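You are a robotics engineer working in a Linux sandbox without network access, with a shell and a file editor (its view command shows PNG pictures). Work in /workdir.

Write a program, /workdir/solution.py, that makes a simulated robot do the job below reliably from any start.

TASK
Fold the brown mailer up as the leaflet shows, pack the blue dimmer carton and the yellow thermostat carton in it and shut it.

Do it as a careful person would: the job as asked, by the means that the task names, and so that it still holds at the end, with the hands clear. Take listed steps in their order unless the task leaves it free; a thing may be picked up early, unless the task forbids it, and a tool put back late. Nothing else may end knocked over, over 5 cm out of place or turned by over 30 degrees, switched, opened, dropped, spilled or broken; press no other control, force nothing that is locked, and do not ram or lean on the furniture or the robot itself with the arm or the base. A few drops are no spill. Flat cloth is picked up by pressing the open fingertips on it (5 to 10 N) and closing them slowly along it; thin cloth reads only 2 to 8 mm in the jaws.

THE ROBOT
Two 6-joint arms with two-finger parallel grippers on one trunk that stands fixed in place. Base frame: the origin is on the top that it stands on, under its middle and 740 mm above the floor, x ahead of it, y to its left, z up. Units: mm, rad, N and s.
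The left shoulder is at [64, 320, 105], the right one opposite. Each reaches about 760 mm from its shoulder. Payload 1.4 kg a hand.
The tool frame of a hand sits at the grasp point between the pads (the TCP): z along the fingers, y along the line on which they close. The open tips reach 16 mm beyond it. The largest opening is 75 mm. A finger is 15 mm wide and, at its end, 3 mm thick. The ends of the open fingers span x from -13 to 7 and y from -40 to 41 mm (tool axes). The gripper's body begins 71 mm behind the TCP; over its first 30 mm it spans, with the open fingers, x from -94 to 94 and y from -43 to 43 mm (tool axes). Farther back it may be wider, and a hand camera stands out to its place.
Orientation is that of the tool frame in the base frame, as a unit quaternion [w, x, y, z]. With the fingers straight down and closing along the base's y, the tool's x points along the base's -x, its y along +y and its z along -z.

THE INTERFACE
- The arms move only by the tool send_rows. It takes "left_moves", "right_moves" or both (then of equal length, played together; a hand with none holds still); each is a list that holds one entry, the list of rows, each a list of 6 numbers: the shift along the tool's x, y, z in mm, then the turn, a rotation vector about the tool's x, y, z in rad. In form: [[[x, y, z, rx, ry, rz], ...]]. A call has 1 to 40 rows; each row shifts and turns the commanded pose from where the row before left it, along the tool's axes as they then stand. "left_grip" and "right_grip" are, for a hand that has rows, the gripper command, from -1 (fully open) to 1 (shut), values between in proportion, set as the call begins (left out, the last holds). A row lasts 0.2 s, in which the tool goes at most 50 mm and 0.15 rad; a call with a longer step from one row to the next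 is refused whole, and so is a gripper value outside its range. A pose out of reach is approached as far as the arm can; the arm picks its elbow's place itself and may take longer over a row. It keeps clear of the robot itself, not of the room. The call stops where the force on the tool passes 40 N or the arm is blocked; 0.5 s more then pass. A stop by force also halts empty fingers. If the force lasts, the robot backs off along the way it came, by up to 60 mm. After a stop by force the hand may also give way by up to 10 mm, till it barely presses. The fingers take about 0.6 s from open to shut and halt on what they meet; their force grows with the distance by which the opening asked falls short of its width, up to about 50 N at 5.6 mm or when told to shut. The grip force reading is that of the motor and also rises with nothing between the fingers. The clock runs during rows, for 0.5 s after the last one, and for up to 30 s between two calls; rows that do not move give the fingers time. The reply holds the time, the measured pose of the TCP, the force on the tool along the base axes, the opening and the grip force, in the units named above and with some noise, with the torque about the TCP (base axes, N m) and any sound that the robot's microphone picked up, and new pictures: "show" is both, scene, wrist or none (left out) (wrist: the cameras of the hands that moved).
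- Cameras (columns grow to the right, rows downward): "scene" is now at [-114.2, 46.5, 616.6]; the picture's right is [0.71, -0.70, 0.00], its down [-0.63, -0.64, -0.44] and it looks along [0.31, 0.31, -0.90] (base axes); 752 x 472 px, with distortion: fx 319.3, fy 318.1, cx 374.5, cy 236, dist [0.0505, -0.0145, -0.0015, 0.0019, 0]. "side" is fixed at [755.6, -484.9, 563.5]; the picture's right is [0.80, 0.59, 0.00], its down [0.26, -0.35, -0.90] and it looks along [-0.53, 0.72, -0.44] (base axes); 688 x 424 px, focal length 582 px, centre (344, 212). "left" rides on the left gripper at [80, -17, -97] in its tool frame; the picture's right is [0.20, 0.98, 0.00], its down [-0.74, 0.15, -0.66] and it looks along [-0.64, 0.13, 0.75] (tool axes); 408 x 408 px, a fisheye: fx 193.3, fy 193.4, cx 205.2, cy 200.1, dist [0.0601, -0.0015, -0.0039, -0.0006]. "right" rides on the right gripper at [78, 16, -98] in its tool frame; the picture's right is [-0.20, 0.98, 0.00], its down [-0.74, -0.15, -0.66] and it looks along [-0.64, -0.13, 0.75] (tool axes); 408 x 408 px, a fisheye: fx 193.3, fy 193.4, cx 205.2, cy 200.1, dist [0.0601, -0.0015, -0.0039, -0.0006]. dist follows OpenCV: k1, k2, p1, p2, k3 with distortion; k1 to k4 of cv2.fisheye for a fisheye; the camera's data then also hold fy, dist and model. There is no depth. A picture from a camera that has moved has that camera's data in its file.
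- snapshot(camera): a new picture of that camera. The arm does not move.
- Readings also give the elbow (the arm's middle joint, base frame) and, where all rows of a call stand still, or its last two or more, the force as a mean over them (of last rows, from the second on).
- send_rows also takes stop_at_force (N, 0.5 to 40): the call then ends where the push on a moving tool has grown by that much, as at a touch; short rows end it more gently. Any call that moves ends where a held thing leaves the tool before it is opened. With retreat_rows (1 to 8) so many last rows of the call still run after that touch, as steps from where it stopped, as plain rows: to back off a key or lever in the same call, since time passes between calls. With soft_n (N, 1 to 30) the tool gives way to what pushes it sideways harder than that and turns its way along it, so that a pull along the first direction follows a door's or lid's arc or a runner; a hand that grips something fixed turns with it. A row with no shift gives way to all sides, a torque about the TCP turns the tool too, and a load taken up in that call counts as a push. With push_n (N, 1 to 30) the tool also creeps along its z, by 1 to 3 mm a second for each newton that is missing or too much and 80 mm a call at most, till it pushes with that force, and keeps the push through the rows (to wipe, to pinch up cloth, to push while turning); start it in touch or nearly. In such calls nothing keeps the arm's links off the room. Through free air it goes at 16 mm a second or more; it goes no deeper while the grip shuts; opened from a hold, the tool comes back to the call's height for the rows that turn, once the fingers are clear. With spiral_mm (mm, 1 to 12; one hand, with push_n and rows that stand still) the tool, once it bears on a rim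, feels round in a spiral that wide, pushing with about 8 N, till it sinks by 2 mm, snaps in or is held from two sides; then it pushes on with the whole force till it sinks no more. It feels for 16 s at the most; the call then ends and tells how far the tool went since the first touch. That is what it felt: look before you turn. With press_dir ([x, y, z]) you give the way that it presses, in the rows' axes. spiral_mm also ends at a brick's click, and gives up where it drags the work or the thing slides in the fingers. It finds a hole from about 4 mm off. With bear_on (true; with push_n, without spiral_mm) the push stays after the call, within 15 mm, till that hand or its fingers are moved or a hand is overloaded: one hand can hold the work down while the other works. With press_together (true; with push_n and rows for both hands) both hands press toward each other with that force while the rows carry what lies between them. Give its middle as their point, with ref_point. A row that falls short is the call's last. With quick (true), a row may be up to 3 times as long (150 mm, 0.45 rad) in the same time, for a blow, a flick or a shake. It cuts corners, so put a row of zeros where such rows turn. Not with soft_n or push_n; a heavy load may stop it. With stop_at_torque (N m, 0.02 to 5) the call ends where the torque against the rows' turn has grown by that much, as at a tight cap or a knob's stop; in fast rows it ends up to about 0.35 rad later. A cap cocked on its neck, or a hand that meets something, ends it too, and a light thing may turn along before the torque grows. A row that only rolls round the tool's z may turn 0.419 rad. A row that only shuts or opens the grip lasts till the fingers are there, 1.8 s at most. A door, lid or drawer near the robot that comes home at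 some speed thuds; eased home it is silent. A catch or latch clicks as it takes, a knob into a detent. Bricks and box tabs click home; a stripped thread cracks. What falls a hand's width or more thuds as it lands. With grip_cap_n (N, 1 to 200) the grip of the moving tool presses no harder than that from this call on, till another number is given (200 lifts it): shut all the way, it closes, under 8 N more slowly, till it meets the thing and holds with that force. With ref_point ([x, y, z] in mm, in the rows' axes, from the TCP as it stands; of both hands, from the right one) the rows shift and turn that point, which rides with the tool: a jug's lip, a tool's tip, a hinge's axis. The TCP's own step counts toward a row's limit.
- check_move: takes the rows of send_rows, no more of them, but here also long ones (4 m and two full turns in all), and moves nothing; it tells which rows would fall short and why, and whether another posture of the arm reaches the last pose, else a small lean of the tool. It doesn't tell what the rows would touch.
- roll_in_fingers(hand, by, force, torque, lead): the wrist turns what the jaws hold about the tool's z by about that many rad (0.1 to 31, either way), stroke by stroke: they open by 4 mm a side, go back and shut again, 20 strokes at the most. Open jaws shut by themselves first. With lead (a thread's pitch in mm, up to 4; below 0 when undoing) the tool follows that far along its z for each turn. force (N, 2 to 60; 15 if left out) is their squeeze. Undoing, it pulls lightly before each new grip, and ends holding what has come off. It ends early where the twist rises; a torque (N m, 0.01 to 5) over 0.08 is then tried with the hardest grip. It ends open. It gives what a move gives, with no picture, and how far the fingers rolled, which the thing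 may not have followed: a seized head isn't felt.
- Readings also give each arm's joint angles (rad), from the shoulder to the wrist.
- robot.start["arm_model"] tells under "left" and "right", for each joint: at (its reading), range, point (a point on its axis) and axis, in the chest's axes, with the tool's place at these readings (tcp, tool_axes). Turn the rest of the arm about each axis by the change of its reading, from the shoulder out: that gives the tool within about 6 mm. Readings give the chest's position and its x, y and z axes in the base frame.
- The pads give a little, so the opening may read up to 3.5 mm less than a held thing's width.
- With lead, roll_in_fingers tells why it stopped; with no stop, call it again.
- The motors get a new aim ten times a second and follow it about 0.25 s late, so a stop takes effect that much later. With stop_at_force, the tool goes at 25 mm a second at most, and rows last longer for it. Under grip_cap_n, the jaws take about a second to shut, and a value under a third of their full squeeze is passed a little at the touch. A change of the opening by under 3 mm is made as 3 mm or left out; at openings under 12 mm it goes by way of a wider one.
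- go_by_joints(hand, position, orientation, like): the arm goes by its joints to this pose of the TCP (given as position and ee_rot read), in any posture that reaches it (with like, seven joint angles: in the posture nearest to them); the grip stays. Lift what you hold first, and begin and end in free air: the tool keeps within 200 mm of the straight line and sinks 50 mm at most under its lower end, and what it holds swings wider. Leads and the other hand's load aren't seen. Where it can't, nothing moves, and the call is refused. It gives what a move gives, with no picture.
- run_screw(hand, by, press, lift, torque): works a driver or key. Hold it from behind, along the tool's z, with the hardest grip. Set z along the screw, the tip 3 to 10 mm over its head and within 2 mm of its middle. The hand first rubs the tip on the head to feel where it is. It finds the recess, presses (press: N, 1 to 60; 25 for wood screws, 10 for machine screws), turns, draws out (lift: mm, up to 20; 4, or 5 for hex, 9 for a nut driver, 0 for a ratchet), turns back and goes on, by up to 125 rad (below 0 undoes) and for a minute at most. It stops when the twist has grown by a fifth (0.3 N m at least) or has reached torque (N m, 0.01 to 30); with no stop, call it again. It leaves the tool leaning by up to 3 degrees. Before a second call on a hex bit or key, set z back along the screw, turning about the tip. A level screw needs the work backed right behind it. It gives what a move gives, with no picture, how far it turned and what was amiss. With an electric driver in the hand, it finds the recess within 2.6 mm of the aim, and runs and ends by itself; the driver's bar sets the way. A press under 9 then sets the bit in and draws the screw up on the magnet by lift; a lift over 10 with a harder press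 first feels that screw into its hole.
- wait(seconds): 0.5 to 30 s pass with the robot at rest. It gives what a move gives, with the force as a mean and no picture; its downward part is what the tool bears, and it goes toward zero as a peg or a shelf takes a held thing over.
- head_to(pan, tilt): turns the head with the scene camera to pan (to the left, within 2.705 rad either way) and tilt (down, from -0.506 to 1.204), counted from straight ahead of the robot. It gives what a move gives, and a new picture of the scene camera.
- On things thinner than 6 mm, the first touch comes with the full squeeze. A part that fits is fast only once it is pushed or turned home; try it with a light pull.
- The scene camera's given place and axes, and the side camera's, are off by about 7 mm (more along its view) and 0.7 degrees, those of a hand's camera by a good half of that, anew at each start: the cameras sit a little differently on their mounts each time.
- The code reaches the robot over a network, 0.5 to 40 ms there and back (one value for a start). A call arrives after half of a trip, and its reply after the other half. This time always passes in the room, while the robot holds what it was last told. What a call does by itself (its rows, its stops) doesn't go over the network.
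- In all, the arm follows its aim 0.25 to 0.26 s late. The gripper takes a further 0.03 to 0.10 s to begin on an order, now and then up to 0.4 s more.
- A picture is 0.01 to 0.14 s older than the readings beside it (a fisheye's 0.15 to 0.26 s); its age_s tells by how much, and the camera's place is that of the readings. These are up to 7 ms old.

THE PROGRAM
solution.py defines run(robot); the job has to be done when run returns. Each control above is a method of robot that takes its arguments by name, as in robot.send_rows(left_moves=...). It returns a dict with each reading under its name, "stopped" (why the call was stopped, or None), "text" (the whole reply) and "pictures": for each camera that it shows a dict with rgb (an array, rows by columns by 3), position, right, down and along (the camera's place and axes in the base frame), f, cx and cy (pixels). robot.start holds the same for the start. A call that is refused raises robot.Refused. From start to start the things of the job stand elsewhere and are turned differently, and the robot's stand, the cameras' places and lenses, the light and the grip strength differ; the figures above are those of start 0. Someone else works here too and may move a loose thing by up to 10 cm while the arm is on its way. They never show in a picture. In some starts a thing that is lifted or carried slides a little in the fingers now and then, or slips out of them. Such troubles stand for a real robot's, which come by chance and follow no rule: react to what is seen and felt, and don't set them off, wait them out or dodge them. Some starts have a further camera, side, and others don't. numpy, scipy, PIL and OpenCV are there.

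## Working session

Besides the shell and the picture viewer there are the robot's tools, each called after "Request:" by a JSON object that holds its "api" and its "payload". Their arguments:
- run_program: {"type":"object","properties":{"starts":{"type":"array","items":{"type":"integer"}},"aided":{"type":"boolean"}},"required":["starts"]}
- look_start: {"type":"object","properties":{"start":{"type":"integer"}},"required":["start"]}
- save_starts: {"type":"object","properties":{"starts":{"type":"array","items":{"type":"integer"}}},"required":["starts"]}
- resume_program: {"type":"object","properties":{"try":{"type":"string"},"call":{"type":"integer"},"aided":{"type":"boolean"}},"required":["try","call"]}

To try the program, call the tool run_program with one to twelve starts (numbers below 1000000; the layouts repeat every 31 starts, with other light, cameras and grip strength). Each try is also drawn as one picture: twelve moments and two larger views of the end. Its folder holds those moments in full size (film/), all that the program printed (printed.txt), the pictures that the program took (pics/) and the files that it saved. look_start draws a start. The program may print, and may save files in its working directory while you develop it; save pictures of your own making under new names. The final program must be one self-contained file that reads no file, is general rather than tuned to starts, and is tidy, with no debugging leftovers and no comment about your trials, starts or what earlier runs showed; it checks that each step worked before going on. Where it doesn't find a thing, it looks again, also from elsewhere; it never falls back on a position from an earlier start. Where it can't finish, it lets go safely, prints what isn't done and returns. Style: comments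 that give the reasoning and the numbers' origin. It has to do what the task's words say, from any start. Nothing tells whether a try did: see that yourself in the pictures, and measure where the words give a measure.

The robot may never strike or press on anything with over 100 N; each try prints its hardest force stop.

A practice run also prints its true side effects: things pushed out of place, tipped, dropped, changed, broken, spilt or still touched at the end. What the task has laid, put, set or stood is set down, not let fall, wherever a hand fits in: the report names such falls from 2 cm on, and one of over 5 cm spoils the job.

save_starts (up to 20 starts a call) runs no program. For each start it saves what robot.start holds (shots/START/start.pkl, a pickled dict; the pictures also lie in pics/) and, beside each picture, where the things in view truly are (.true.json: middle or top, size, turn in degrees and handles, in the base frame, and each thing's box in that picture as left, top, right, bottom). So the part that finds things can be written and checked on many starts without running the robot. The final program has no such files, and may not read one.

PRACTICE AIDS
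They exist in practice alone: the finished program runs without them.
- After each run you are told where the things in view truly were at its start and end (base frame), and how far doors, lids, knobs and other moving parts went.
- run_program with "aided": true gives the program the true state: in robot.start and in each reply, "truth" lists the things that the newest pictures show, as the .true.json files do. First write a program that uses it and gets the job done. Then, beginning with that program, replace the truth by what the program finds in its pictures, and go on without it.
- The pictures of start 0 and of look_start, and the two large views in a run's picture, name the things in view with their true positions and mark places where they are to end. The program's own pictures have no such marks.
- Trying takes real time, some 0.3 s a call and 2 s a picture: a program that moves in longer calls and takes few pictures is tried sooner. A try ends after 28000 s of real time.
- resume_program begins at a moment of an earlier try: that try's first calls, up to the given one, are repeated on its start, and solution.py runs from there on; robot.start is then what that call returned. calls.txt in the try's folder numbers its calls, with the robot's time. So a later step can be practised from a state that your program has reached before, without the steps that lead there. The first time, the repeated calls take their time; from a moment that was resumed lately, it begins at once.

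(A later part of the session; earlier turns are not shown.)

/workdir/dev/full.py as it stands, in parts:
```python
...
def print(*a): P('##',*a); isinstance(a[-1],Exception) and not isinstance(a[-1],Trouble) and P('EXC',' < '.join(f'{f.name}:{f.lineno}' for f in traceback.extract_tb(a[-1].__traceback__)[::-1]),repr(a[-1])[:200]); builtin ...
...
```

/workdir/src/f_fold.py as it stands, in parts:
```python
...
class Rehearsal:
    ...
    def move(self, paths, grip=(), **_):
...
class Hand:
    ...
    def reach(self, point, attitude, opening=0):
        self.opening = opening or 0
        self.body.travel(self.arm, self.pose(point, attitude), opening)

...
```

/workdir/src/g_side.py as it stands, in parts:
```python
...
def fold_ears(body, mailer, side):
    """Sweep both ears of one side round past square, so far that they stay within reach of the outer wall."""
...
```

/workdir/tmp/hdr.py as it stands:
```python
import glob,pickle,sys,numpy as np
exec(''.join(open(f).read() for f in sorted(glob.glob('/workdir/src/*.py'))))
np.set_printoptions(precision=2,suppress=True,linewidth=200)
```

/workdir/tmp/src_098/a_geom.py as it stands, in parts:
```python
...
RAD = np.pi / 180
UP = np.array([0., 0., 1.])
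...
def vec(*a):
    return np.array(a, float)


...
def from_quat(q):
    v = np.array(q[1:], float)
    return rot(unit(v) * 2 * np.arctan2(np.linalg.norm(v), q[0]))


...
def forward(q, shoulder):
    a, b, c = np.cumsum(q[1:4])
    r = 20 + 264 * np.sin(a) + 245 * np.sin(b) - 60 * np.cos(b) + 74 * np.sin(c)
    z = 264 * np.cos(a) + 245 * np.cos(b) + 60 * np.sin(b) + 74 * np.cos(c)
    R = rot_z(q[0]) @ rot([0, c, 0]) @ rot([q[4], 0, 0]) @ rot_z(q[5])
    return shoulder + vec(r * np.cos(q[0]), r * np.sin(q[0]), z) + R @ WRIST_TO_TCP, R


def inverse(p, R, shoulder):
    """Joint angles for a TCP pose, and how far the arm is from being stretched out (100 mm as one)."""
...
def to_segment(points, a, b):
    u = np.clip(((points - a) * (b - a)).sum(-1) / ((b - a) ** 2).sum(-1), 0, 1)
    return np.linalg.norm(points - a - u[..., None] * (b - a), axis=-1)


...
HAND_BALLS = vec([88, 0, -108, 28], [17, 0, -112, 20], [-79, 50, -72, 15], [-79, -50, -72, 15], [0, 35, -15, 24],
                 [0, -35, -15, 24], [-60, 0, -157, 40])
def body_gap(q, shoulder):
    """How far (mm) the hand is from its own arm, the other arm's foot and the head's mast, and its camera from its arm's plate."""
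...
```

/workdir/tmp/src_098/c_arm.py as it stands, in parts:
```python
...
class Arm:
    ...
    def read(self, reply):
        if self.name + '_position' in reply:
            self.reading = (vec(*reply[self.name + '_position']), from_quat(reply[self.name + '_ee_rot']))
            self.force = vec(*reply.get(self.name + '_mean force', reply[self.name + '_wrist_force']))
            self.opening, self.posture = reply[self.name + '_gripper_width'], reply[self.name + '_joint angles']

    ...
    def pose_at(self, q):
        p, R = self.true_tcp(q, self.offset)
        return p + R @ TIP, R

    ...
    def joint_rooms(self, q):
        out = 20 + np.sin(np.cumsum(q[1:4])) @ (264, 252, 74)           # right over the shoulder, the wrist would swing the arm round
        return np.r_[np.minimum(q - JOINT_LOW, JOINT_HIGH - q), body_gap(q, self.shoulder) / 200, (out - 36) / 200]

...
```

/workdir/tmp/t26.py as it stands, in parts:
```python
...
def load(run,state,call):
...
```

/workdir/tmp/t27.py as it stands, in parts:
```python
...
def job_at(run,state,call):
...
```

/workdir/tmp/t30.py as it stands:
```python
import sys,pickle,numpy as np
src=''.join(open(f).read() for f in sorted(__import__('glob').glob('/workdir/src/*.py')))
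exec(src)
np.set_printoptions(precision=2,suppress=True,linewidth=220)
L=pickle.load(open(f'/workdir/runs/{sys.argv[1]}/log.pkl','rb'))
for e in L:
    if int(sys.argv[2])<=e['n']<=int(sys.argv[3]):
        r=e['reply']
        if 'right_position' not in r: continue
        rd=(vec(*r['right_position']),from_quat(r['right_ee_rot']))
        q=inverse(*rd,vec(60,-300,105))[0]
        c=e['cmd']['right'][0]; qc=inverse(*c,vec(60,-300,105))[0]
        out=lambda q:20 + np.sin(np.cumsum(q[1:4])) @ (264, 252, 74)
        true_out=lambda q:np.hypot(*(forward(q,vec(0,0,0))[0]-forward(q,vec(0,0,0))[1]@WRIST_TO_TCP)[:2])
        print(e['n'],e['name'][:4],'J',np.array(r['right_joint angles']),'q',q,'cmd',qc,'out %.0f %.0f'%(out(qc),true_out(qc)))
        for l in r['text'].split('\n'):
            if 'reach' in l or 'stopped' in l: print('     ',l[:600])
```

View /workdir/runs/098_start208/film.png

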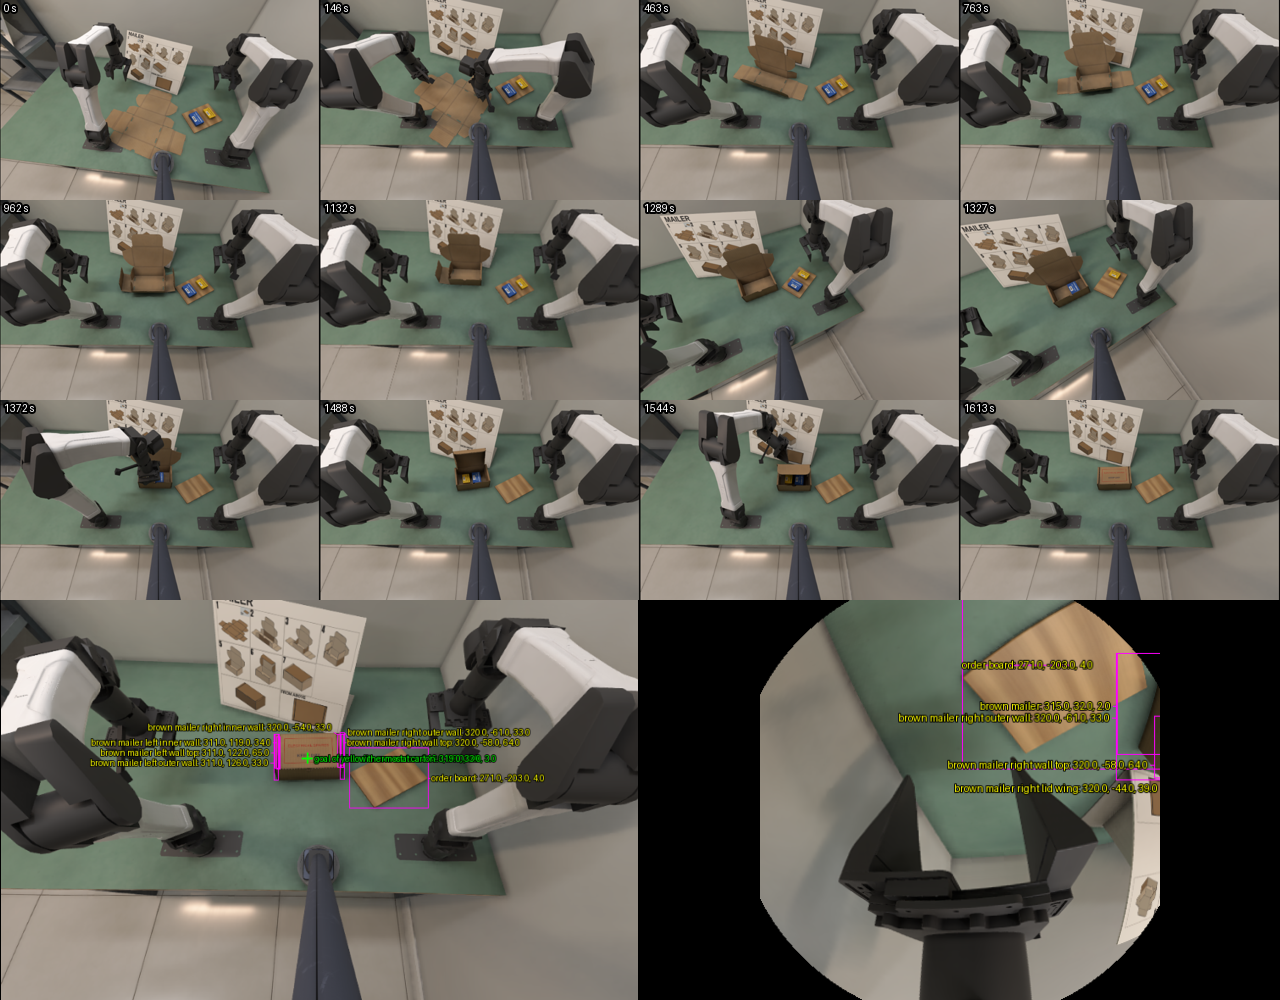

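```bash
cd /workdir && cat src/b4_room*; python3 tmp/t30.py 096_start146 100 112 | cut -c1-220; cut -c1-170 runs/096_start146/out.txt | head -60; ls runs/096_start146 | tr '\n' ' '
```

```text
# ------------------------------------------------------------------ the table and what else stands on it

MAST = np.c_[np.linspace((25, 0, 0), (-181, 0, 612), 24), np.full(24, 32)]                 # as balls
FEET = vec((25, 0, 0, 48), *((60, y + dy, 0, 55) for y in (-300, 300) for dy in (-70, 0, 70)))   # the mast's and the arms' plates
POSTS = np.vstack([MAST[:6], [(60, y, z, 45) for y in (-300, 300) for z in (20, 60, 100)]])   # flat card passes under them
WORK = vec(300, 0, 0)                    # where both hands can work on the box


def patches(mask, least):
    """The connected parts of a mask that have at least so many cells."""
    _, labels, stats, _ = cv2.connectedComponentsWithStats(np.uint8(mask))
    return [labels == k for k in np.argsort(-stats[1:, 4]) + 1 if stats[k, 4] >= least]


def columns(points, heights):
    return np.array([(x, y, z) for x, y, _ in points for z in heights]).reshape(-1, 3)


class Room:
    """The table's outline, the low things on it (the board) and the tall ones (the leaflet), from the head's pictures."""

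    def __init__(self, views, blanks):
        plans = [Plan(view, vec([-500, -950, 0], [-500, 950, 0], [850, -950, 0], [850, 950, 0]), 0, 7) for view in views]
        plan, green = plans[0], np.any([p.green & p.seen for p in plans], 0)
        green = np.any(patches(~plan.filled(~green, 28), 150), 0)        # without thin things of a like colour, such as a rack's posts
        if not green.any():
            raise Trouble('the table cannot be seen')
        self.outline = cv2.boxPoints(cv2.minAreaRect(np.float32(plan.points[green][:, :2])))

        open_to = [p.seen & ~p.behind(view.balls) for p, view in zip(plans, views)]
        things = np.any(open_to, 0) & ~green & ~plan.grown(np.any([plan.draw(blank.pose, {}) for blank in blanks], 0), 7)
        things &= ~plan.grown(~plan.covered(self.area()), 14)
        coloured = np.any([free & ((p.warmth > .3) | p.blue) for p, free in zip(plans, open_to)], 0)
        low = plan.filled(~plan.filled(~(things & coloured), 7), 14)
        tall = np.any([things & False] + patches(~plan.filled(~(things & ~low), 21), 300), 0)
        self.patches = [plan.points[patch] for patch in patches(low, 20)]
        points = [columns(patch[::2], (5,)) for patch in self.patches]
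        # There is no depth, so the leaflet is taken to fill all that it hides. Its stand is 260 mm high and leans back by 30 degrees.
        for rim in cv2.findContours(np.uint8(tall), cv2.RETR_EXTERNAL, cv2.CHAIN_APPROX_NONE)[0]:
            foot = plan.place(rim[::3, 0])
            points += [foot + z * (UP + .5 * unit(foot.mean(0))) for z in range(0, 271, 30)]
        points = np.vstack(points + list(self.surroundings(plans, open_to, green)))
        self.points = points[np.hypot(points[:, 0] - 150, abs(points[:, 1]) - 200) < 700]

    def surroundings(self, plans, open_to, green):
        """Walls and furniture by the table's edges. There are none by a long edge that the robot works at, nor under its mast."""
        light = np.max([free * p.colour[..., 1] / np.median(p.colour[p.green & p.seen, 1]) for p, free in zip(plans, open_to)], 0)
        plan = plans[0]
        for a, b in zip(self.area(), np.roll(self.area(), 1, 0)):
            long, off = np.linalg.norm(b - a) > cv2.arcLength(self.outline, True) / 4, to_segment(plan.points, a, b)
            if (to_segment(np.array([WORK, -100 * unit(WORK)]), a, b) > (220 * long, 80)).all():
                rim, farther = (light[green & (light > 0) & (abs(off - middle) < width)] for middle, width in ((16, 9), (90, 20)))
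                if not len(rim) or np.median(rim) < .92 * np.median(farther):      # a wall takes a sixth of the light from the rim
                    yield columns(a + np.arange(-200, np.linalg.norm(b - a) + 200, 40)[:, None] * unit(b - a), range(0, 481, 40))
                else:                                                              # the floor is brighter than the top, a rack darker
                    for patch in patches((off < 60) & ~plan.covered(self.area()) & (light > 0) & (light < .7), 12):
                        yield columns(plan.points[patch][::8], range(0, 481, 40))

    def cloud(self):
        return self.points

    def area(self):
        return np.pad(self.outline, ((0, 0), (0, 1)))

    def support(self, points):
        """How far (mm) the least of the points lies within the table's edge."""
        return min(cv2.pointPolygonTest(self.outline, (float(x), float(y)), True) for x, y, _ in points)

    def on_board(self, point):
        return any(cv2.pointPolygonTest(cv2.convexHull(np.float32(patch[:, :2])), tuple(map(float, point[:2])), True) > 0
                   for patch in self.patches)


def find_blank(views):
    """The flat blank, from the picture that shows it best."""
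    found = []
    for view in views:
        blank = Mailer((200, 0, 0))
        Sighting(view, blank.cloud(), 420, 6).shift(blank, range(0, 360, 4))
        sighting = Sighting(view, blank.cloud(), 50, 2)
        sighting.refine(blank, {}, (4, 3, 2, 1.5))
        doubt, shown = sighting.doubt(blank)
        found.append((shown - 5 * doubt, blank))
    score, blank = max(found, key=lambda pair: pair[0])
    return blank if score > .4 else None


class Carton:
    """A carton: its size as it lies (across, along, high), its pose with Y along it, and the height that it lies at."""

    def __init__(self, colour, name, size, berth):
        self.colour, self.name, self.berth = colour, f'{colour} {name} carton', berth
        self.flat = self.size = vec(*size)
        self.pose, self.foot, self.grasp, self.packed = None, 0, None, False

    def cloud(self):
        box = np.mgrid[-.5:.5:4j, -.5:.5:5j, 0:1:2j].reshape(3, -1).T
        return np.zeros((0, 3)) if self.pose is None else placed(self.pose, box * self.size + self.foot * UP)

    def lies_in(self, mailer):
        return self.pose is not None and (abs(within(mailer.pose, self.pose * (1, 1, 0))[:2]) < (68, 36)).all()

    def find(self, view, area, room, mailer):
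        """Look for the carton within an area, and tell whether it was found."""
        front_wall = placed(mailer.pose, [on_panel(mailer.angles, 'front', x, y) for x, y in PANELS['front'][3]])
        plan = Plan(view, area, 0, 4, 20)
        for patch in patches(plan.filled(getattr(plan, self.colour), 12) & plan.covered(area), 35)[:3]:
            middle = plan.points[patch].mean(0)
            near = Plan(view, [middle], 90, 1, 20)
            # The print is white, and in places runs nearly from edge to edge.
            mask = near.covered(*(near.points[part] for part in patches(near.filled(getattr(near, self.colour), 8), 300)[:1]))
            known = near.seen & (mask | ~(near.behind(view.balls) | near.covered(front_wall)))
            foot = 3 if (abs(within(mailer.pose, middle)[:2]) < (93, 59)).all() else 8 * room.on_board(middle)
            fits = []
            for size in (self.flat, self.flat[::-1]):             # it may have been knocked on to its side
                corners = np.mgrid[-.5:.5:2j, -.5:.5:2j, 0:1:2j].reshape(3, -1).T * size + foot * UP

                def wrong(x):
                    drawn = near.covered(placed((x[0], x[1], x[2] / 40), corners))
                    return ((drawn != mask) & known).sum() / drawn.sum() + .25 * (drawn & ~known).sum() / drawn.sum()

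                x = min((vec(*middle[:2], yaw * 40) for yaw in np.arange(0, np.pi, .2)), key=wrong)
                fit = minimize(wrong, x, method='Nelder-Mead', options={'initial_simplex': x + np.eye(4, 3) * 8, 'xatol': .3})
                fits.append((fit.fun + .06 * len(fits), fit.x / (1, 1, 40), size))
            misfit, pose, size = min(fits, key=lambda fit: fit[0])
            if misfit < .3:
                self.pose, self.size, self.foot = pose, size, foot
                return True
        return False
100 send J [ 0.8  -0.09  0.    2.47  0.2   1.41  1.14] q [ 0.8  -0.09  2.47  0.2  -0.17  1.14] cmd [ 0.8  -0.03  2.51  0.35 -0.1   1.14] out 190 233
101 send J [ 0.68 -0.09  0.    2.82 -0.43  1.21  1.18] q [ 0.68 -0.09  2.82 -0.44 -0.36  1.19] cmd [ 0.68 -0.05  2.85 -0.28 -0.31  1.17] out 133 187
102 send J [ 0.68 -0.09  0.    2.82 -0.43  1.21  1.18] q [ 0.68 -0.09  2.82 -0.43 -0.36  1.18] cmd [ 0.68 -0.05  2.85 -0.28 -0.31  1.17] out 133 187
103 send J [ 0.68 -0.09  0.    2.82 -0.44  1.21  1.18] q [ 0.68 -0.09  2.82 -0.43 -0.36  1.18] cmd [ 0.68 -0.05  2.85 -0.28 -0.31  1.17] out 133 187
104 send J [ 0.67 -0.11  0.    2.83 -0.44  1.19  1.19] q [ 0.67 -0.11  2.83 -0.44 -0.38  1.19] cmd [ 0.67 -0.11  2.83 -0.44 -0.38  1.2 ] out 151 203
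105 send J [ 0.69 -0.16  0.    2.75 -0.27  1.23  1.19] q [ 0.7  -0.16  2.75 -0.27 -0.34  1.2 ] cmd [ 0.7  -0.16  2.74 -0.26 -0.34  1.19] out 165 212
106 send J [ 0.57 -0.54  0.    2.75  0.24  1.15  1.06] q [ 0.57 -0.54  2.74  0.24 -0.42  1.06] cmd [ 0.57 -0.69  2.66  0.58 -0.34  1.01] out 125 142
      stopped in row 6 (right hand): the arm was blocked (forearm on something outside); the commanded pose is now the measured one
107 go_b J [ 0.56 -0.54  0.    2.75  0.24  1.15  1.06] q [ 0.57 -0.54  2.75  0.23 -0.42  1.06] cmd [ 0.57 -0.54  2.74  0.24 -0.42  1.06] out 135 165
108 send J [ 0.56 -0.54  0.    2.75  0.24  1.15  1.06] q [ 0.57 -0.54  2.75  0.23 -0.42  1.06] cmd [ 0.57 -0.54  2.74  0.24 -0.42  1.06] out 135 165
109 send J [ 0.56 -0.54  0.    2.75  0.24  1.15  1.06] q [ 0.56 -0.54  2.75  0.23 -0.42  1.06] cmd [ 0.57 -0.54  2.74  0.24 -0.42  1.06] out 135 165
110 send J [ 0.52 -0.56  0.    2.71  0.41  1.13  1.02] q [ 0.52 -0.57  2.71  0.41 -0.44  1.02] cmd [ 0.41 -0.78  2.62  0.65 -0.52  0.93] out 122 131
      stopped in row 4 (right hand): the arm was blocked (forearm on something outside); the commanded pose is now the measured one
111 go_b J [ 0.52 -0.56  0.    2.71  0.41  1.13  1.02] q [ 0.52 -0.57  2.71  0.41 -0.44  1.02] cmd [ 0.52 -0.57  2.71  0.41 -0.44  1.02] out 131 157
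112 send J [ 0.52 -0.56  0.    2.71  0.41  1.13  1.02] q [ 0.52 -0.57  2.71  0.41 -0.44  1.02] cmd [ 0.52 -0.57  2.71  0.41 -0.44  1.02] out 131 157
wall 07:07:05
   6 t12 seen [155. 126.] -105 d0.000 s0.97 e[1.2 8.9] 0.0
   21 t38 seen [155. 126.] -105 d0.000 s0.97 e[1.  8.9] 0.0
survey [1, 3, 3] [ 0.3  0.1 -0.1 -1.3  0.9  4.2 -6.3  1.4  0.8] [ -0.1  -0.2   0.   -3.5   1.7   1.2 -17.2   1.3  -1.3] [ 1.  -5.3 -2.3 -1.5  1.9  0.1] [-0.1] [0.9 0.9]
   plan raise the back wall: here inf -> [210.  75. -16.] 1.41 cpu12
   27 t62 seen [155. 117.] -105 d0.000 s0.76 e[1.5 0.1] -0.0
   34 t76 seen [148. 230.] -14 d0.000 s0.76 e[1.9 2.1] -0.4
   37 t85 seen [148. 230.] -14 d0.000 s0.45 e[1.7 2. ] -0.4
   44 t95 seen [196.  77.] -21 d0.000 s0.81 e[0.2 1.7] -0.0
   47 t100 seen [197.  77.] -21 d0.000 s0.78 e[0.9 1.7] 0.2
   54 t109 seen [207.  76.] -17 d0.000 s0.82 e[1.1 1.2] -0.2
   57 t116 seen [207.  76.] -17 d0.000 s0.99 e[1.2 1.2] -0.3
   72 t144 seen [207.  76.] -17 d0.000 s0.99 e[1.1 1.3] -0.3
survey [2, 6, 6] [ 0.5 -0.1 -0.  -1.2  0.8  4.5 -6.2 -2.1 -0.3] [  0.   -0.1   0.2  -3.6   1.8   1.2 -16.3   0.1  -0.3] [-2.4 -4.7 -2.3 -1.   3.3 -0.1] [-0.3] [ 2.2 -1.3]
   plan raise the back wall: here 1.62 cpu25
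== 72 t144 raise the back wall #1
   75 t159 seen [208.  74.] -17 d0.000 s0.90 e[ 2.1 -0.6] -0.3
  !! call 106 raise the back wall: stopped in row 6 (right hand): the arm was blocked (forearm on something outside); the commanded pose is now the measured one
## stopped in row 6 (right hand): the arm was blocked (forearm on something outside); the commanded pose is now the measured one
  !! call 110 raise the back wall: stopped in row 4 (right hand): the arm was blocked (forearm on something outside); the commanded pose is now the measured one
118 t253 seen [214.  69.] -16 d0.001 s1.00 e[ 2.4 -1.1] 0.0 f30 b85 be+-30 be--28
   plan raise the front wall: here 1.48 -> [210.  95. -16.] 0.66 cpu34
   121 t274 seen [215.  69.] -16 d0.000 s0.59 e[ 2.6 -1.3] -0.1
   128 t283 seen [212.  88.] -16 d0.002 s0.60 e[ 3.5 -4.6] 0.4
== 128 t283 raise the front wall #1
   131 t290 seen [208.  88.] -16 d0.005 s0.68 e[ 0.3 -4.1] 0.0
  !! call 133 raise the front wall: left hand out of reach, approached as far as the arm can: row 13 (row 13: the arm would meet the robot's body; short by 4.0 mm and 0.0
148 t332 seen [210.  91.] -16 d0.001 s1.00 e[ 1.9 -0.8] -0.5 f83 b87 fe+-4 be+-30 be--28
   plan fold the right ears in: here inf -> [ 310.  180. -110.] 0.92 cpu48
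   150 t352 seen [210.  91.] -16 d0.000 s0.85 e[ 1.7 -1.2] -0.6
157 t369 seen [311. 179.] -110 d0.004 s0.92 e[ 1.4 -0.9] -0.7 f80 b85 fe+-6 be+-28 fe--23 be--16
== 157 t369 fold the right ears in #1
   160 t383 seen [311. 179.] -110 d0.000 s0.66 e[ 0.8 -1.3] -0.6
190 t434 seen [312. 179.] -109 d0.002 s0.87 e[ 1.8 -1.5] -0.2 f76 b71 fe+85 be+79 fe--23 be--17
   plan fold the left ears in: here 1.95 -> [280.  60. -60.] 1.34 cpu73
   192 t455 seen [312. 178.] -109 d0.002 s0.54 e[ 1.8 -1.7] -0.1
199 t473 seen [278.  60.] -60 d0.001 s0.85 e[ 0.5 -2.6] 0.2 f74 b72 fe+87 be+82 fe--17 be--18
== 199 t473 fold the left ears in #1
  !! call 200 fold the left ears in: left hand out of reach, approached as far as the arm can: row 14 (row 14: the arm would meet the robot's body; short by 19.0 mm and 0
## a hand fell short of its way
205 t491 seen [278.  60.] -60 d0.001 s0.85 e[ 0.4 -2.6] 0.2 f74 b73 fe+88 be+82 fe--17 be--18
   plan fold the left ears in: here 1.29 cpu97
== 205 t491 fold the left ears in #2
  !! call 206 fold the left ears in: left hand out of reach, approached as far as the arm can: row 14 (row 14: the arm would meet the robot's body; short by 17.0 mm and 0
## a hand fell short of its way
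212 t519 seen [278.  60.] -60 d0.001 s0.85 e[ 0.4 -2.6] 0.1 f74 b73 fe+87 be+82 fe--17 be--18
   plan fold the left ears in: here 1.69 -> [310.  60. -70.] 1.30 cpu114
   214 t541 seen [278.  61.] -60 d0.000 s0.28 e[ 0.4 -2. ] 0.3
221 t554 seen [308.  60.] -70 d0.002 s0.81 e[-0.1 -2.1] 0.4 f73 b72 fe+87 be+81 fe--17 be--19
== 221 t554 fold the left ears in #3
   224 t570 seen [308.  60.] -70 d0.000 s0.70 e[-0.1 -1.9] 0.3
254 t622 seen [308.  61.] -70 d0.002 s0.81 e[ 0.2 -1.2] -0.0 f72 b73 l-6 fe+86 be+80 fe-83 be-82
   plan crease the right side wall: here 1.30 -> [310. 160. -90.] 0.72 cpu132
   256 t637 seen [308.  61.] -70 d0.000 s0.36 e[ 0.4 -0.8] -0.2
263 t650 seen [311. 160.] -90 d0.006 s0.87 e[ 0.8 -1.2] -0.5 f68 b71 fe+84 be+80 fe-88 be-83
== 263 t650 crease the right side wall #1
   266 t664 seen [311. 160.] -89 d0.005 s0.74 e[ 0.7 -1.4] -0.4
305 t744 seen [310. 160.] -90 d0.007 s0.87 e[-0.2  0.3] -0.9 f68 b70 fe+82 be+79 o+20 t+45 i+32 fe-90(85) be-85(81)
   plan crease the left side wall: here 1.03 -> [295.  80. -90.] 0.50 cpu150
   307 t756 seen [310. 160.] -90 d0.006 s0.63 e[0.  0.5] -0.9
calls.txt film film.png log.pkl out.txt pics printed.txt solution.py state128.pkl state157.pkl state199.pkl state205.pkl state221.pkl state263.pkl state314.pkl state355.pkl state369.pkl state414.pkl state446.pkl state465.pkl state493.pkl state532.pkl state539.pkl state556.pkl state72.pkl 
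```

```bash
cd /workdir && sed -n 175,330p src/f_fold*; sed -n 140,170p runs/098_start208/calls.txt | tr '\n' ';'
```

```text
        hand.go((before, attitude, -4 * UP), edge(0, 4, -4, 8), edge(0, push, -4), step=8)
        hand.go(*(edge(a, push, 3) for a in np.linspace(0, angle, 4)[1:]), step=14)
        # Had it slipped off, the push would have carried the hand some 4 mm a newton past the edge.
        point, _, force = edge(angle, push, 3)
        ray = point + hand.miss(point, attitude) - crease.point
        held, short = np.linalg.norm(ray) > length - 2 * push, angle * RAD - np.arctan2(ray[2], ray @ crease.away)
        hand.body.note(f'prised {opening} {held}')
        if held and short > 4 * RAD:
            hand.go((point + crease.ray(angle + 90) * min(1.2 * short * length, 22), attitude, force), step=10)
        back = [edge(angle - 8, 0, 0)] if held else [(edge(min(angle + 15, 42), 0, 0)[0], attitude)]
        hand.go(*back, (edge(angle - 8, 0, 0, -20 - opening / 2)[0], attitude), (before + (8 + opening / 2) * crease.away + 25 * UP, attitude),
                step=20)
        if held:
            return
    raise Trouble('a flap could not be lifted by its edge')


def take_edge(hand, crease, length, attitude, depth, what):
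    """Grip a panel whose edge stands off the table. The wide jaws come down round the edge, which may stand up to 30 degrees
    high. The hand cannot lie flatter than 36 degrees, so one finger then goes under the edge and lifts the panel that far."""
    hand.opening = 72
    hand.go((crease.at(0, length + 17) + 60 * UP, attitude), rest=0)
    hand.go((crease.at(0, length + 14) + 50 * UP, attitude), (crease.at(0, length + 16) + 9 * UP, attitude), step=12, rest=0, opening=72)
    hand.go((crease.at(0, length - 16) + 9 * UP, attitude), step=10, rest=0, opening=50)
    hand.go(*((crease.at(a, length - 25), attitude) for a in (12, 24, 36)), (crease.at(36, length - depth), attitude), step=16)
    hand.body.note('under')
    hand.grip(crease.at(38, length - depth), attitude, what)


def press_over(wall, toward, pitch, tilts):
    """Waypoints that press a wall on to 155 degrees, from where it springs back to upright. From 140 degrees on its
    ears bear on the side flaps, so that takes 30 N; the push is kept so steep that the mailer does not slide."""
    return [wall.push(a, 50, (tilt, toward, 0, pitch), force, down)
            for tilt, (a, force, down) in zip(tilts, ((135, 5, 4), (146, 12, 5), (155, 24, 4)))]


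def lid_side(mailer):
    """The walls are raised with the lid to the robot's right (1) or to its left (-1)."""
    return 1 if np.cos(mailer.pose[2]) < 0 else -1


def raise_back_wall(body, mailer):
    """Stand the back wall up, and leave the front wall a little open."""
    side = lid_side(mailer)
    front, back = (Hand(body, arm, mailer, side) for arm in body.arms[::side])
    floor, front_wall, back_wall = Crease((-52, 59), (0, -1)), Crease((-52, -59), (0, -1)), Crease((-15, 59), (0, 1))

    # The back wall's crease is broken first, by lifting the floor. A crease is weaker once it has been bent;
    # lifted from the lid's end, the lid's own crease would give and the wall would never rise.
    on_wall, steep, upright = vec(-20, 92, 4), (15, -90, 0, 8), (4, 90, 0, 3)
    unbroken = mailer.angles['back'] < 28                             # else the step is taken up where it was left
    tilt = mailer.angles['back' if unbroken else 'floor']
    slope = tilt + mailer.angles['front']

    def gripped(angle, tilt=0, radius=30):
        return floor.at(tilt, 118) + front_wall.ray(angle) * radius, (90 - angle, 90, 0, 8)

    waiting = [(vec(0, 220, 150), (25, -90, 0, 15)), (vec(0, 310, 110), (40, -90, 0, 20))]
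    back.reach(*((on_wall + 45 * UP, steep) if unbroken else waiting[1]))
    if slope < 12:
        front.reach(floor.at(0, 210) + 45 * UP, upright)
    else:
        front.reach(gripped(slope, tilt, 95)[0], gripped(max(slope, 38))[1], 50)
    if unbroken:
        back.bear(on_wall, steep, vec(0, -5, -26))
    if unbroken and slope < 12:                                       # the pad of an open finger holds best
        prise(front, floor, 180.3, 39, [((9, 90, 0, 3), opening, push) for opening, push in ((56, 11), (56, 14), (0, 13))])
    # That leaves the front wall's edge in the air. Gripped and brought down again, it holds the mailer.
    # If its own crease has been bent, the floor will not rise with its edge, and is lifted by that grip.
    stiff = unbroken and mailer.angles['front'] < 12
    if slope >= 38:
        front.go((gripped(slope, tilt)[0] - 25 * front_wall.ray(slope + 90), gripped(slope)[1]), step=15)
        front.grip(*gripped(slope, tilt), 'front wall')
    elif stiff:
        take_edge(front, floor, 180.3, gripped(38)[1], 32, 'front wall')
    else:
        take_edge(front, Crease(floor.at(tilt, 118)[:2], (0, -1), floor.at(tilt, 118)[2]), 62.3, gripped(38)[1], 32, 'front wall')
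    tilts = (38, 25, 12) if stiff else (14, 28, 42, 28, 14) if unbroken else (tilt * .66, tilt * .33)
    front.go(*(gripped(40, tilt) for tilt in (*tilts, 0)), (*gripped(40), -5 * UP), step=12)
    if unbroken:
        back.go((on_wall, steep), (on_wall + 60 * UP, steep), *waiting)
    front.go((*gripped(55), vec(0, 8, -20)), step=10)
    body.note('held')

    # The back wall has no free edge: swung up by the tuck, it leaves room under the lid to push the wall itself.
    chain, low = Crease((10, 59), (0, 1)), (52, -90, 0, 14)

    def swung(angle, radius):
        return chain.at(angle, radius), (min(90 - angle, 54), -90, 0, min(14 + angle / 2, 30))

    if mailer.angles['back'] < 30:
        take_edge(back, chain, 232.5, low, 45, 'tuck')
        back.go(*(swung(a, 187) for a in (50, 65, 80, 95, 80, 65, 50)), step=22, rest=0)
        back.go(swung(48, 186), opening=40, rest=2)
        back.go(swung(46, 265), (vec(10, 305, 110), (48, -90, 0, 25)))
    back.go((vec(5, 295, 50), low), (vec(0, 250, 35), low), (vec(-15, 130, 22), low), (vec(-15, 90, 42), low), back_wall.push(88, 52, low),
            back_wall.push(105, 52, low, 4), opening=0, step=15)
    body.note('pushed')
    front.go((*gripped(35), vec(0, 10, -16)), step=10)                 # ducks under the lid
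    back.go(back_wall.push(120, 51, (44, -90, 0, 14), 4, 2), *press_over(back_wall, -90, 14, (36, 30, 26)), step=7, rest=SET)
    body.note('pressed')
    back.go(*(back_wall.push(a, 50, (tilt, -90, 0, 14)) for a, tilt in ((140, 34), (120, 44), (100, 52))),
            (vec(-15, 110, 45), low), (vec(0, 215, 50), low), step=15)
    front.go(gripped(35), step=12, rest=0)
    front.go((front_wall.at(24, 34, 2), gripped(38)[1]), opening=40, rest=1)
    front.go((front_wall.at(28, 85), gripped(38)[1]), (vec(-30, -190, 55), (40, 90, 0, 8)))
    mailer.angles.update(floor=0, back=88, front=24)


def raise_front_wall(body, mailer):
    """Push the front wall over, from under its raised edge. The holder stands on the floor, before the lid."""
    side = lid_side(mailer)
    hand, holder = (Hand(body, arm, mailer, side) for arm in body.arms[::side])
    wall, low = Crease((-54, -59), (0, -1)), (46, 90, 0, 4)
    on_floor, steep = vec(61, 6, 4), (18, 180, 0, 18)
    hand.reach(wall.at(0, 95) + 35 * UP, low)
    holder.reach(on_floor + vec(10, 0, 70), steep)
    holder.bear(on_floor, steep, vec(0, -3, -25))
    body.note('held')
    hand.go((wall.at(0, 76) + 11 * UP, low), (wall.at(0, 51) + 11 * UP, low), step=10, rest=0)
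    # The push is led downward, which keeps the mailer from turning away, and near the edge, which leaves it room to.
    hand.follow(*(wall.push(a, radius, low, force, down) for a, radius, force, down in (
        (40, 52, 3, 0), (60, 53, 5, 1), (80, 54, 5, 2), (100, 54, 5, 2), (120, 55, 5, 2), (137, 55, 6, 1))), step=8)
    hand.go(wall.push(146, 55, (41, 90, 0, 4), 15, 2), wall.push(150, 55, (41, 90, 0, 4), 24, 2), step=8, rest=SET)
    body.note('pressed')
    hand.go(*(wall.push(a, 50, low) for a in (140, 120, 95)), (wall.at(50, 70), low), (wall.at(40, 120), (35, 90, 0, 8)), step=15)
    holder.go((on_floor, steep), (on_floor + vec(10, 0, 70), steep))
    mailer.angles['front'] = 88


def carry(body, mailer, way, arm, side, x):
    """Take the mailer by its standing front wall and slide it through the poses of a way."""
    hand, wall, angle = Hand(body, arm, mailer, side), Crease((x, -59), (0, -1)), min(mailer.angles['front'], 90)
    attitude = (90 - angle, 90, 0, 15)
    hand.reach(wall.at(angle, 90, 25), attitude, 50)
    hand.go((wall.at(angle, 35, 25), attitude), step=15, rest=0)
    hand.grip(wall.at(angle, 35), attitude, 'front wall')
    path = []
    for mailer.pose in way:
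        path.append(hand.pose(wall.at(angle, 35) + 2 * UP, attitude))
    body.move({hand.arm: path}, step=15)
    hand.go((wall.at(angle, 34, 20), attitude), opening=40, rest=2)
    hand.go((wall.at(angle, 90, 20), attitude))
140 277.0 s send_rows;141 278.5 s send_rows;142 279.7 s send_rows;143 281.4 s send_rows;144 282.6 s send_rows;145 285.5 s send_rows;146 287.1 s send_rows;147 292.0 s send_rows;148 293.1 s send_rows;149 295.7 s send_rows;150 301.7 s send_rows;151 303.2 s send_rows;152 311.8 s send_rows;153 316.7 s send_rows;154 318.4 s send_rows;155 319.4 s send_rows;156 321.1 s send_rows;157 321.8 s go_by_joints;158 323.1 s send_rows;159 324.5 s send_rows;160 325.9 s send_rows;161 326.6 s go_by_joints;162 328.0 s send_rows;163 329.3 s send_rows;164 331.1 s send_rows;165 333.6 s send_rows;166 334.5 s go_by_joints;167 337.8 s send_rows;168 338.8 s head_to;169 353.7 s send_rows;170 361.1 s send_rows;
```

```bash
cd /workdir && cat > tmp/t32.py <<'E'
exec(open('/workdir/tmp/hdr.py').read())
# every 'would meet the robot's body' in recent dev logs: model's gaps at the reading and at the command of the next log entry
import re
for run in sorted(glob.glob('runs/09[4-7]_*')):
    try: L=pickle.load(open(run+'/log.pkl','rb'))
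    except: continue
    for k,e in enumerate(L):
        t=e['reply'].get('text','')
        m=re.search(r"(left|right) hand out of reach.*?(row \d+: the arm would meet the robot's body; short by [\d.]+ mm and [\d.]+ rad)",t)
        if m:
            h=m[1]; sh=vec(60,300 if h=='left' else -300,105); r=e['reply']
            q=inverse(vec(*r[h+'_position']),from_quat(r[h+'_ee_rot']),sh)[0]
            qc=inverse(*L[k+1]['cmd'][h][0],sh)[0]
            print(run[5:],e['n'],e['tag'][:22],h,m[2][38:],'\n    read',q,'gap %.0f'%body_gap(q,sh),'tcp',forward(q,sh)[0].round(),' cmd',qc,'gap %.0f'%body_gap(qc,sh))
E
python3 tmp/t32.py
```

```text
094_start70 139 fold the left ears in left body; short by 11.0 mm and 0.0 rad 
    read [-0.52 -0.82  2.84  0.38  0.1  -0.51] gap -7 tcp [219. 163.  33.]  cmd [-0.49 -0.78  2.82  0.38  0.12 -0.49] gap -1
094_start77 70  right  body; short by 4.0 mm and 0.035 rad 
    read [ 0.74 -1.34  2.88  0.55  0.32  0.62] gap -7 tcp [ 224. -188.   83.]  cmd [ 0.73 -1.23  2.8   0.59  0.28  0.63] gap 2
094_start84 140 raise the front wall left  body; short by 6.0 mm and 0.017 rad 
    read [-1.4  -0.46  2.65  0.66 -0.56 -1.1 ] gap -1 tcp [146. 126.  18.]  cmd [-1.41 -0.41  2.71  0.72 -0.42 -1.11] gap 6
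094_start84 142 raise the front wall left body; short by 12.0 mm and 0.052 rad 
    read [-1.41 -0.46  2.65  0.66 -0.56 -1.1 ] gap -0 tcp [146. 126.  18.]  cmd [-1.41 -0.41  2.71  0.72 -0.42 -1.11] gap 6
094_start84 216 fold the left ears in left body; short by 18.0 mm and 0.0 rad 
    read [ 0.95 -0.15  2.45  1.22  0.76  1.39] gap -9 tcp [194. 344.  43.]  cmd [ 0.96 -0.16  2.45  1.23  0.76  1.4 ] gap -8
094_start84 232 fold the left ears in left body; short by 16.0 mm and 0.0 rad 
    read [ 0.96 -0.18  2.46  1.22  0.77  1.4 ] gap -8 tcp [194. 343.  44.]  cmd [ 0.96 -0.17  2.46  1.23  0.76  1.4 ] gap -9
094_start84 257 fold the left ears in left body; short by 13.0 mm and 0.035 rad 
    read [ 0.96 -0.22  2.47  0.91  0.83  0.92] gap -0 tcp [233. 373.  43.]  cmd [ 0.96 -0.22  2.48  0.9   0.83  0.91] gap -1
094_start84 259 fold the left ears in left body; short by 17.0 mm and 0.087 rad 
    read [ 0.9  -0.21  2.48  0.92  0.83  0.93] gap 2 tcp [235. 360.  42.]  cmd [ 0.89 -0.2   2.48  0.92  0.84  0.94] gap -1
094_start84 275 fold the left ears in left body; short by 12.0 mm and 0.052 rad 
    read [ 0.97 -0.22  2.48  0.93  0.84  0.94] gap -1 tcp [230. 371.  45.]  cmd [ 0.95 -0.23  2.49  0.9   0.83  0.89] gap -1
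094_start84 277 fold the left ears in left body; short by 17.0 mm and 0.105 rad 
    read [ 0.9  -0.22  2.48  0.92  0.83  0.93] gap 1 tcp [233. 358.  42.]  cmd [ 0.89 -0.2   2.49  0.92  0.84  0.94] gap -1
094_start84 302 fold the left ears in left body; short by 10.0 mm and 0.0 rad 
    read [ 1.19 -0.12  2.43  1.26  0.74  1.47] gap -9 tcp [176. 375.  43.]  cmd [ 1.17 -0.12  2.42  1.25  0.75  1.45] gap -9
094_start84 304 fold the left ears in left body; short by 32.0 mm and 0.07 rad 
    read [ 1.16 -0.13  2.44  1.25  0.75  1.44] gap -9 tcp [179. 370.  43.]  cmd [ 1.17 -0.12  2.42  1.25  0.75  1.45] gap -9
095_start95 125 raise the front wall left  body; short by 3.0 mm and 0.017 rad 
    read [-1.46 -0.44  2.63  0.66 -0.59 -1.08] gap 2 tcp [141. 117.  22.]  cmd [-1.47 -0.39  2.7   0.7  -0.45 -1.09] gap 6
096_start146 133 raise the front wall left  body; short by 4.0 mm and 0.017 rad 
    read [-1.41 -0.41  2.62  0.66 -0.57 -1.12] gap 2 tcp [146. 121.  17.]  cmd [-1.42 -0.36  2.69  0.71 -0.41 -1.12] gap 8
096_start146 200 fold the left ears in left  body; short by 19.0 mm and 0.052 rad 
    read [-1.1  -1.02  2.5   1.22 -0.62 -1.5 ] gap 9 tcp [173. 210. 111.]  cmd [-1.09 -1.01  2.49  1.21 -0.61 -1.48] gap 11
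096_start146 206 fold the left ears in left  body; short by 17.0 mm and 0.052 rad 
    read [-1.12 -1.01  2.5   1.23 -0.62 -1.53] gap 9 tcp [172. 209. 112.]  cmd [-1.09 -1.02  2.49  1.21 -0.61 -1.48] gap 11
097_start157 125 raise the front wall left  body; short by 4.0 mm and 0.017 rad 
    read [-1.43 -0.47  2.64  0.65 -0.57 -1.04] gap -1 tcp [143. 121.  21.]  cmd [-1.45 -0.42  2.72  0.69 -0.44 -1.06] gap 5
097_start158 415 pack the blue dimmer c left body; short by 7.0 mm and 0.035 rad 
    read [-0.11 -0.52  2.5   1.17  0.51  1.22] gap 6 tcp [175. 242.  52.]  cmd [-0.1  -0.5   2.48  1.19  0.52  1.22] gap 5
097_start158 417 pack the blue dimmer c left body; short by 5.0 mm and 0.017 rad 
    read [-0.11 -0.5   2.51  1.16  0.51  1.23] gap 6 tcp [175. 242.  48.]  cmd [-0.18 -0.56  2.67  0.97  0.46  1.23] gap 8
097_start158 418 pack the blue dimmer c left body; short by 13.0 mm and 0.052 rad 
    read [-0.11 -0.5   2.51  1.16  0.51  1.23] gap 6 tcp [175. 242.  48.]  cmd [-0.18 -0.56  2.67  0.97  0.46  1.23] gap 8
097_start158 419 pack the blue dimmer c left body; short by 23.0 mm and 0.087 rad 
    read [-0.11 -0.5   2.51  1.16  0.51  1.23] gap 6 tcp [175. 242.  48.]  cmd [-0.11 -0.5   2.51  1.16  0.51  1.23] gap 6
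```

```bash
cd /workdir && sed -n 1,75p src/g_side*; cat > tmp/t33.py <<'E'
exec(open('/workdir/tmp/t27.py').read().split("if __name__")[0])
np.set_printoptions(precision=2,suppress=True,linewidth=220)
def parts(q,shoulder):
    p, R = forward(q, shoulder)
    balls, out = HAND_BALLS[:, :3] @ R.T + p, vec(np.cos(q[0]), np.sin(q[0]), 0)
    pivot, (x, y, z) = shoulder + 20 * out, shoulder
    elbow = pivot + 264 * (np.sin(q[1]) * out + np.cos(q[1]) * UP)
    rods = vec((x, y, 0, *pivot, 58), (*pivot, *elbow, 45), (x, -y, 0, x, -y, z, 58), (25, 0, 0, -181, 0, 612, 50),(x, y - 115, 0, x, y + 115, 0, 48))
    gaps = to_segment(balls[:, None], rods[:, :3], rods[:, 3:6]) - HAND_BALLS[:, 3:] - rods[:, 6]
    gaps[1:,4]=999
    return np.unravel_index(gaps.argmin(),gaps.shape), gaps.min().round(), balls[np.unravel_index(gaps.argmin(),gaps.shape)[0]].round()
j=job_at('096_start146',199,199); b=j.body; print(j.mailer.pose*[1,1,1/RAD])
n=[0]
def send(track,rest,grip,options):
    for arm,qs in track.items():
        n[0]+=1
        print('move',arm.name,len(qs),'minroom',np.min([arm.joint_rooms(q) for q in qs],0))
        if n[0]==1:
            for q in qs: print('   ',q,parts(q,arm.shoulder),arm.pose_at(q)[0].round())
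        arm.command=arm.reading=forward(qs[-1],arm.shoulder)
b.send=send; b.wait=lambda s:None; b.holds=lambda *a,**k:True; b.touch=lambda p,k=0:b.move(p); b.where=lambda a,e:e
fold_ears(b,j.mailer,side=-1)
E
python3 tmp/t33.py | cut -c1-200 | head -70
```

```text
# ------------------------------------------------------------------ the double side walls

ASTRIDE = (0, None, -90, 15)                                    # a finger on either side of a side wall


@contextmanager
def floor_held(holder):
    """A hand bears on the floor meanwhile. It leans away, since two upright hands need 175 mm between them."""
    point, leaning = vec(-25, -10, 4), (20, 0, -90, 15)
    holder.reach(point + vec(-10, 0, 85), leaning)
    holder.bear(point, leaning, -25 * UP)
    yield
    holder.go((point, leaning), (point + vec(-10, 0, 85), leaning))


@contextmanager
def walls_drawn(holder):
    """A hand holds both long walls upright meanwhile. At rest they may stand 10 degrees open, and then the ears' corners
    are too high for the side wall to close over. Both far ears fit in one grip, and stroked down they pull the walls in."""
    across = (0, None, -90, 27)
    holder.reach(vec(-90, 4, 115), across, 20)
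    holder.go((vec(-90, 4, 74), across), step=15, rest=0)             # the jaws open only inside the far side's inner wall
    holder.go((vec(-99, 4, 72), across), opening=48, rest=1)
    lag = holder.follow((vec(-99, 4, 50), across), (vec(-96, 4, 22), across), step=15)
    holder.go((vec(-91, 4, 22) + lag, across), opening=0, rest=6, grip_cap_n=6)
    holder.body.note('gripped ears')
    holder.go((vec(-91, 4, 2) + lag, across), step=3, rest=2)
    holder.go((vec(-91, 4, -2) + lag, across), opening=0, rest=4, grip_cap_n=200)
    holder.body.note('drawn')
    yield
    holder.go((vec(-95, 4, 14), across), opening=40, rest=2)
    holder.go((vec(-98, 4, 90), across))


@contextmanager
def wall_held(holder):
    """A hand grips the finished side wall meanwhile, and bears down on it."""
    point, across = vec(-90, -12, 35), (0, None, -90, 32)
    holder.reach(point + 55 * UP, across, 40)
    holder.go((point, across), step=15, rest=0)
    holder.grip(point, across, 'side wall')
    holder.go((point, across, -10 * UP))
    yield
    holder.go((point, across), opening=30, rest=2)
    holder.go((point + 55 * UP, across))


def fold_ears(body, mailer, side):
    """Sweep both ears of one side round past square, so far that they stay within reach of the outer wall."""
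    def swept(end, angle, attitude, radius=46, behind=5, force=0):
        # Near the free end, low at first and then rising: else the push tips the wall, and the ear's corner jams on the side flap.
        ray, ahead = vec(cosd(angle), -end * sind(angle), 0), vec(-sind(angle), -end * cosd(angle), 0)
        return vec(90, end * 65, np.interp(angle, (25, 60), (26, 35))) + radius * ray - behind * ahead, attitude, force * ahead

    # The finger always leans 35 degrees or more away from the ear. Pressing the walls has left the ears bent back by up to 45 degrees.
    angles, forces = (0, 25, 50, 75, 100, 125, 148), (1, 2, 4.5, 3.5, 3, 3, 3)
    front = [(tilt, toward, -90, 0) for tilt, toward in ((48, 125), (49, 135), (50, 150), (50, 167), (48, 178), (47, 178), (47, 178))]
    back = [(50, 180, -90, 0), (50, 179, -91, 0), (49, 170, -98, 0), (48, 157, -106, 0), (46, 143, -114, 0), (44, 128, -115, 0),
            (44, 118, -115, 0)]
    hand = hand_at(body, mailer, side)
    hand.reach(vec(175, -40, 65), (38, 130, -90, 0))
    with floor_held(hand.partner()):
        for end, name, attitudes in zip((-1, 1), side_creases(side), (front, back)):
            if mailer.angles[name] < 70:
                first, steep = min(mailer.angles[name], -32), (36, *attitudes[0][1:])
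                hand.go((vec(178, 54 * end, 50), steep), swept(end, first, steep, 72, 18), swept(end, first, steep, 46, 20),
                        step=20, rest=0)
                # A finger that lags is drawn toward the crease, where it has less leverage and lags still more.
                hand.follow(*(swept(end, a, attitude, force=force) for a, attitude, force in zip(angles, attitudes, forces)), step=10)
                body.wait(2)
                hand.go(swept(end, 105, attitudes[4]), (vec(125, 8 * end, 52), attitudes[3]), (vec(175, 10, 60), back[0]), step=18, rest=0)
                mailer.angles[name] = 82

[278.48  60.45 300.21]
move left 15 minroom [1.34 0.52 0.45 0.31 0.89 0.33 0.02 0.18]
    [ 0.29 -0.35  2.08  1.22 -0.09  0.2 ] ((np.int64(0), np.int64(1)), np.float64(27.0), array([126., 352., 222.])) [230. 379. 115.]
    [ 0.17 -0.42  2.11  1.22 -0.14  0.06] ((np.int64(0), np.int64(1)), np.float64(15.0), array([121., 326., 219.])) [229. 359. 118.]
    [ 0.05 -0.48  2.14  1.22 -0.2  -0.09] ((np.int64(0), np.int64(1)), np.float64(8.0), array([114., 303., 215.])) [227. 341. 122.]
    [-0.08 -0.55  2.17  1.22 -0.25 -0.23] ((np.int64(0), np.int64(1)), np.float64(6.0), array([107., 282., 208.])) [224. 324. 124.]
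    [-0.2  -0.61  2.2   1.22 -0.31 -0.37] ((np.int64(0), np.int64(1)), np.float64(7.0), array([ 98., 264., 201.])) [221. 308. 126.]
    [-0.32 -0.68  2.23  1.22 -0.37 -0.51] ((np.int64(0), np.int64(1)), np.float64(12.0), array([ 91., 248., 193.])) [217. 293. 128.]
    [-0.44 -0.75  2.26  1.22 -0.42 -0.66] ((np.int64(0), np.int64(0)), np.float64(12.0), array([ 83., 234., 185.])) [213. 279. 129.]
    [-0.56 -0.81  2.29  1.22 -0.48 -0.8 ] ((np.int64(0), np.int64(0)), np.float64(13.0), array([ 77., 221., 177.])) [210. 266. 131.]
    [-0.69 -0.88  2.32  1.22 -0.53 -0.94] ((np.int64(0), np.int64(0)), np.float64(16.0), array([ 71., 210., 171.])) [207. 254. 133.]
    [-0.81 -0.95  2.35  1.22 -0.59 -1.09] ((np.int64(0), np.int64(0)), np.float64(20.0), array([ 66., 199., 167.])) [203. 242. 135.]
    [-0.93 -1.01  2.38  1.22 -0.64 -1.23] ((np.int64(0), np.int64(0)), np.float64(26.0), array([ 62., 190., 164.])) [200. 230. 138.]
    [-1.01 -1.01  2.44  1.22 -0.63 -1.36] ((np.int64(4), np.int64(0)), np.float64(18.0), array([162., 251., 129.])) [190. 217. 120.]
    [-1.09 -1.01  2.49  1.21 -0.61 -1.48] ((np.int64(4), np.int64(0)), np.float64(11.0), array([152., 241., 111.])) [179. 206. 101.]
    [-1.16 -1.01  2.55  1.21 -0.6  -1.61] ((np.int64(4), np.int64(0)), np.float64(7.0), array([141., 233.,  93.])) [168. 198.  83.]
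    [-1.24 -1.02  2.61  1.21 -0.58 -1.73] ((np.int64(4), np.int64(0)), np.float64(5.0), array([129., 227.,  76.])) [156. 192.  65.]
move right 13 minroom [2.24 1.53 1.22 0.32 1.25 1.74 0.31 1.17]
move right 6 minroom [2.22 1.66 1.27 0.63 1.25 1.71 0.69 1.58]
move right 15 minroom [2.22 1.55 1.19 0.81 1.25 1.71 0.5  1.45]
move left 8 minroom [1.01 0.66 0.44 0.24 0.84 0.02 0.02 0.19]
move left 5 minroom [1.01 0.78 0.31 0.57 0.77 0.03 0.03 0.24]
move left 3 minroom [1.05 0.71 0.27 0.6  0.74 0.06 0.02 0.22]
move left 4 minroom [1.26 0.36 0.17 0.72 0.82 0.3  0.03 0.22]
move left 3 minroom [1.94 0.35 0.1  0.99 1.17 0.82 0.03 0.22]
move left 2 minroom [2.29 0.68 0.14 1.23 1.   0.98 0.14 0.3 ]
move left 3 minroom [2.18 0.88 0.19 1.3  1.03 0.89 0.23 0.37]
move left 3 minroom [2.06 0.94 0.21 1.36 1.1  0.8  0.26 0.4 ]
move left 9 minroom [2.13 0.51 0.17 0.57 0.75 0.85 0.02 0.24]
move left 9 minroom [2.65 0.96 0.43 0.61 0.86 1.51 0.03 0.38]
move left 5 minroom [2.73 1.35 0.42 0.99 0.7  1.53 0.05 0.56]
move left 3 minroom [2.74 1.24 0.33 1.06 0.7  1.56 0.03 0.45]
move left 3 minroom [2.7  0.93 0.2  1.1  0.72 1.24 0.07 0.33]
move left 3 minroom [2.39 0.64 0.13 1.18 0.9  0.84 0.11 0.28]
move left 3 minroom [1.99 0.62 0.13 1.23 1.34 0.5  0.11 0.29]
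move left 3 minroom [1.76 0.76 0.21 1.22 1.06 0.34 0.19 0.37]
move left 2 minroom [1.71 1.04 0.38 1.17 0.91 0.31 0.37 0.54]
move left 10 minroom [1.78 0.45 0.15 0.57 0.74 0.37 0.03 0.23]
move right 8 minroom [2.22 1.58 1.2  0.58 1.25 1.71 0.55 1.48]
```

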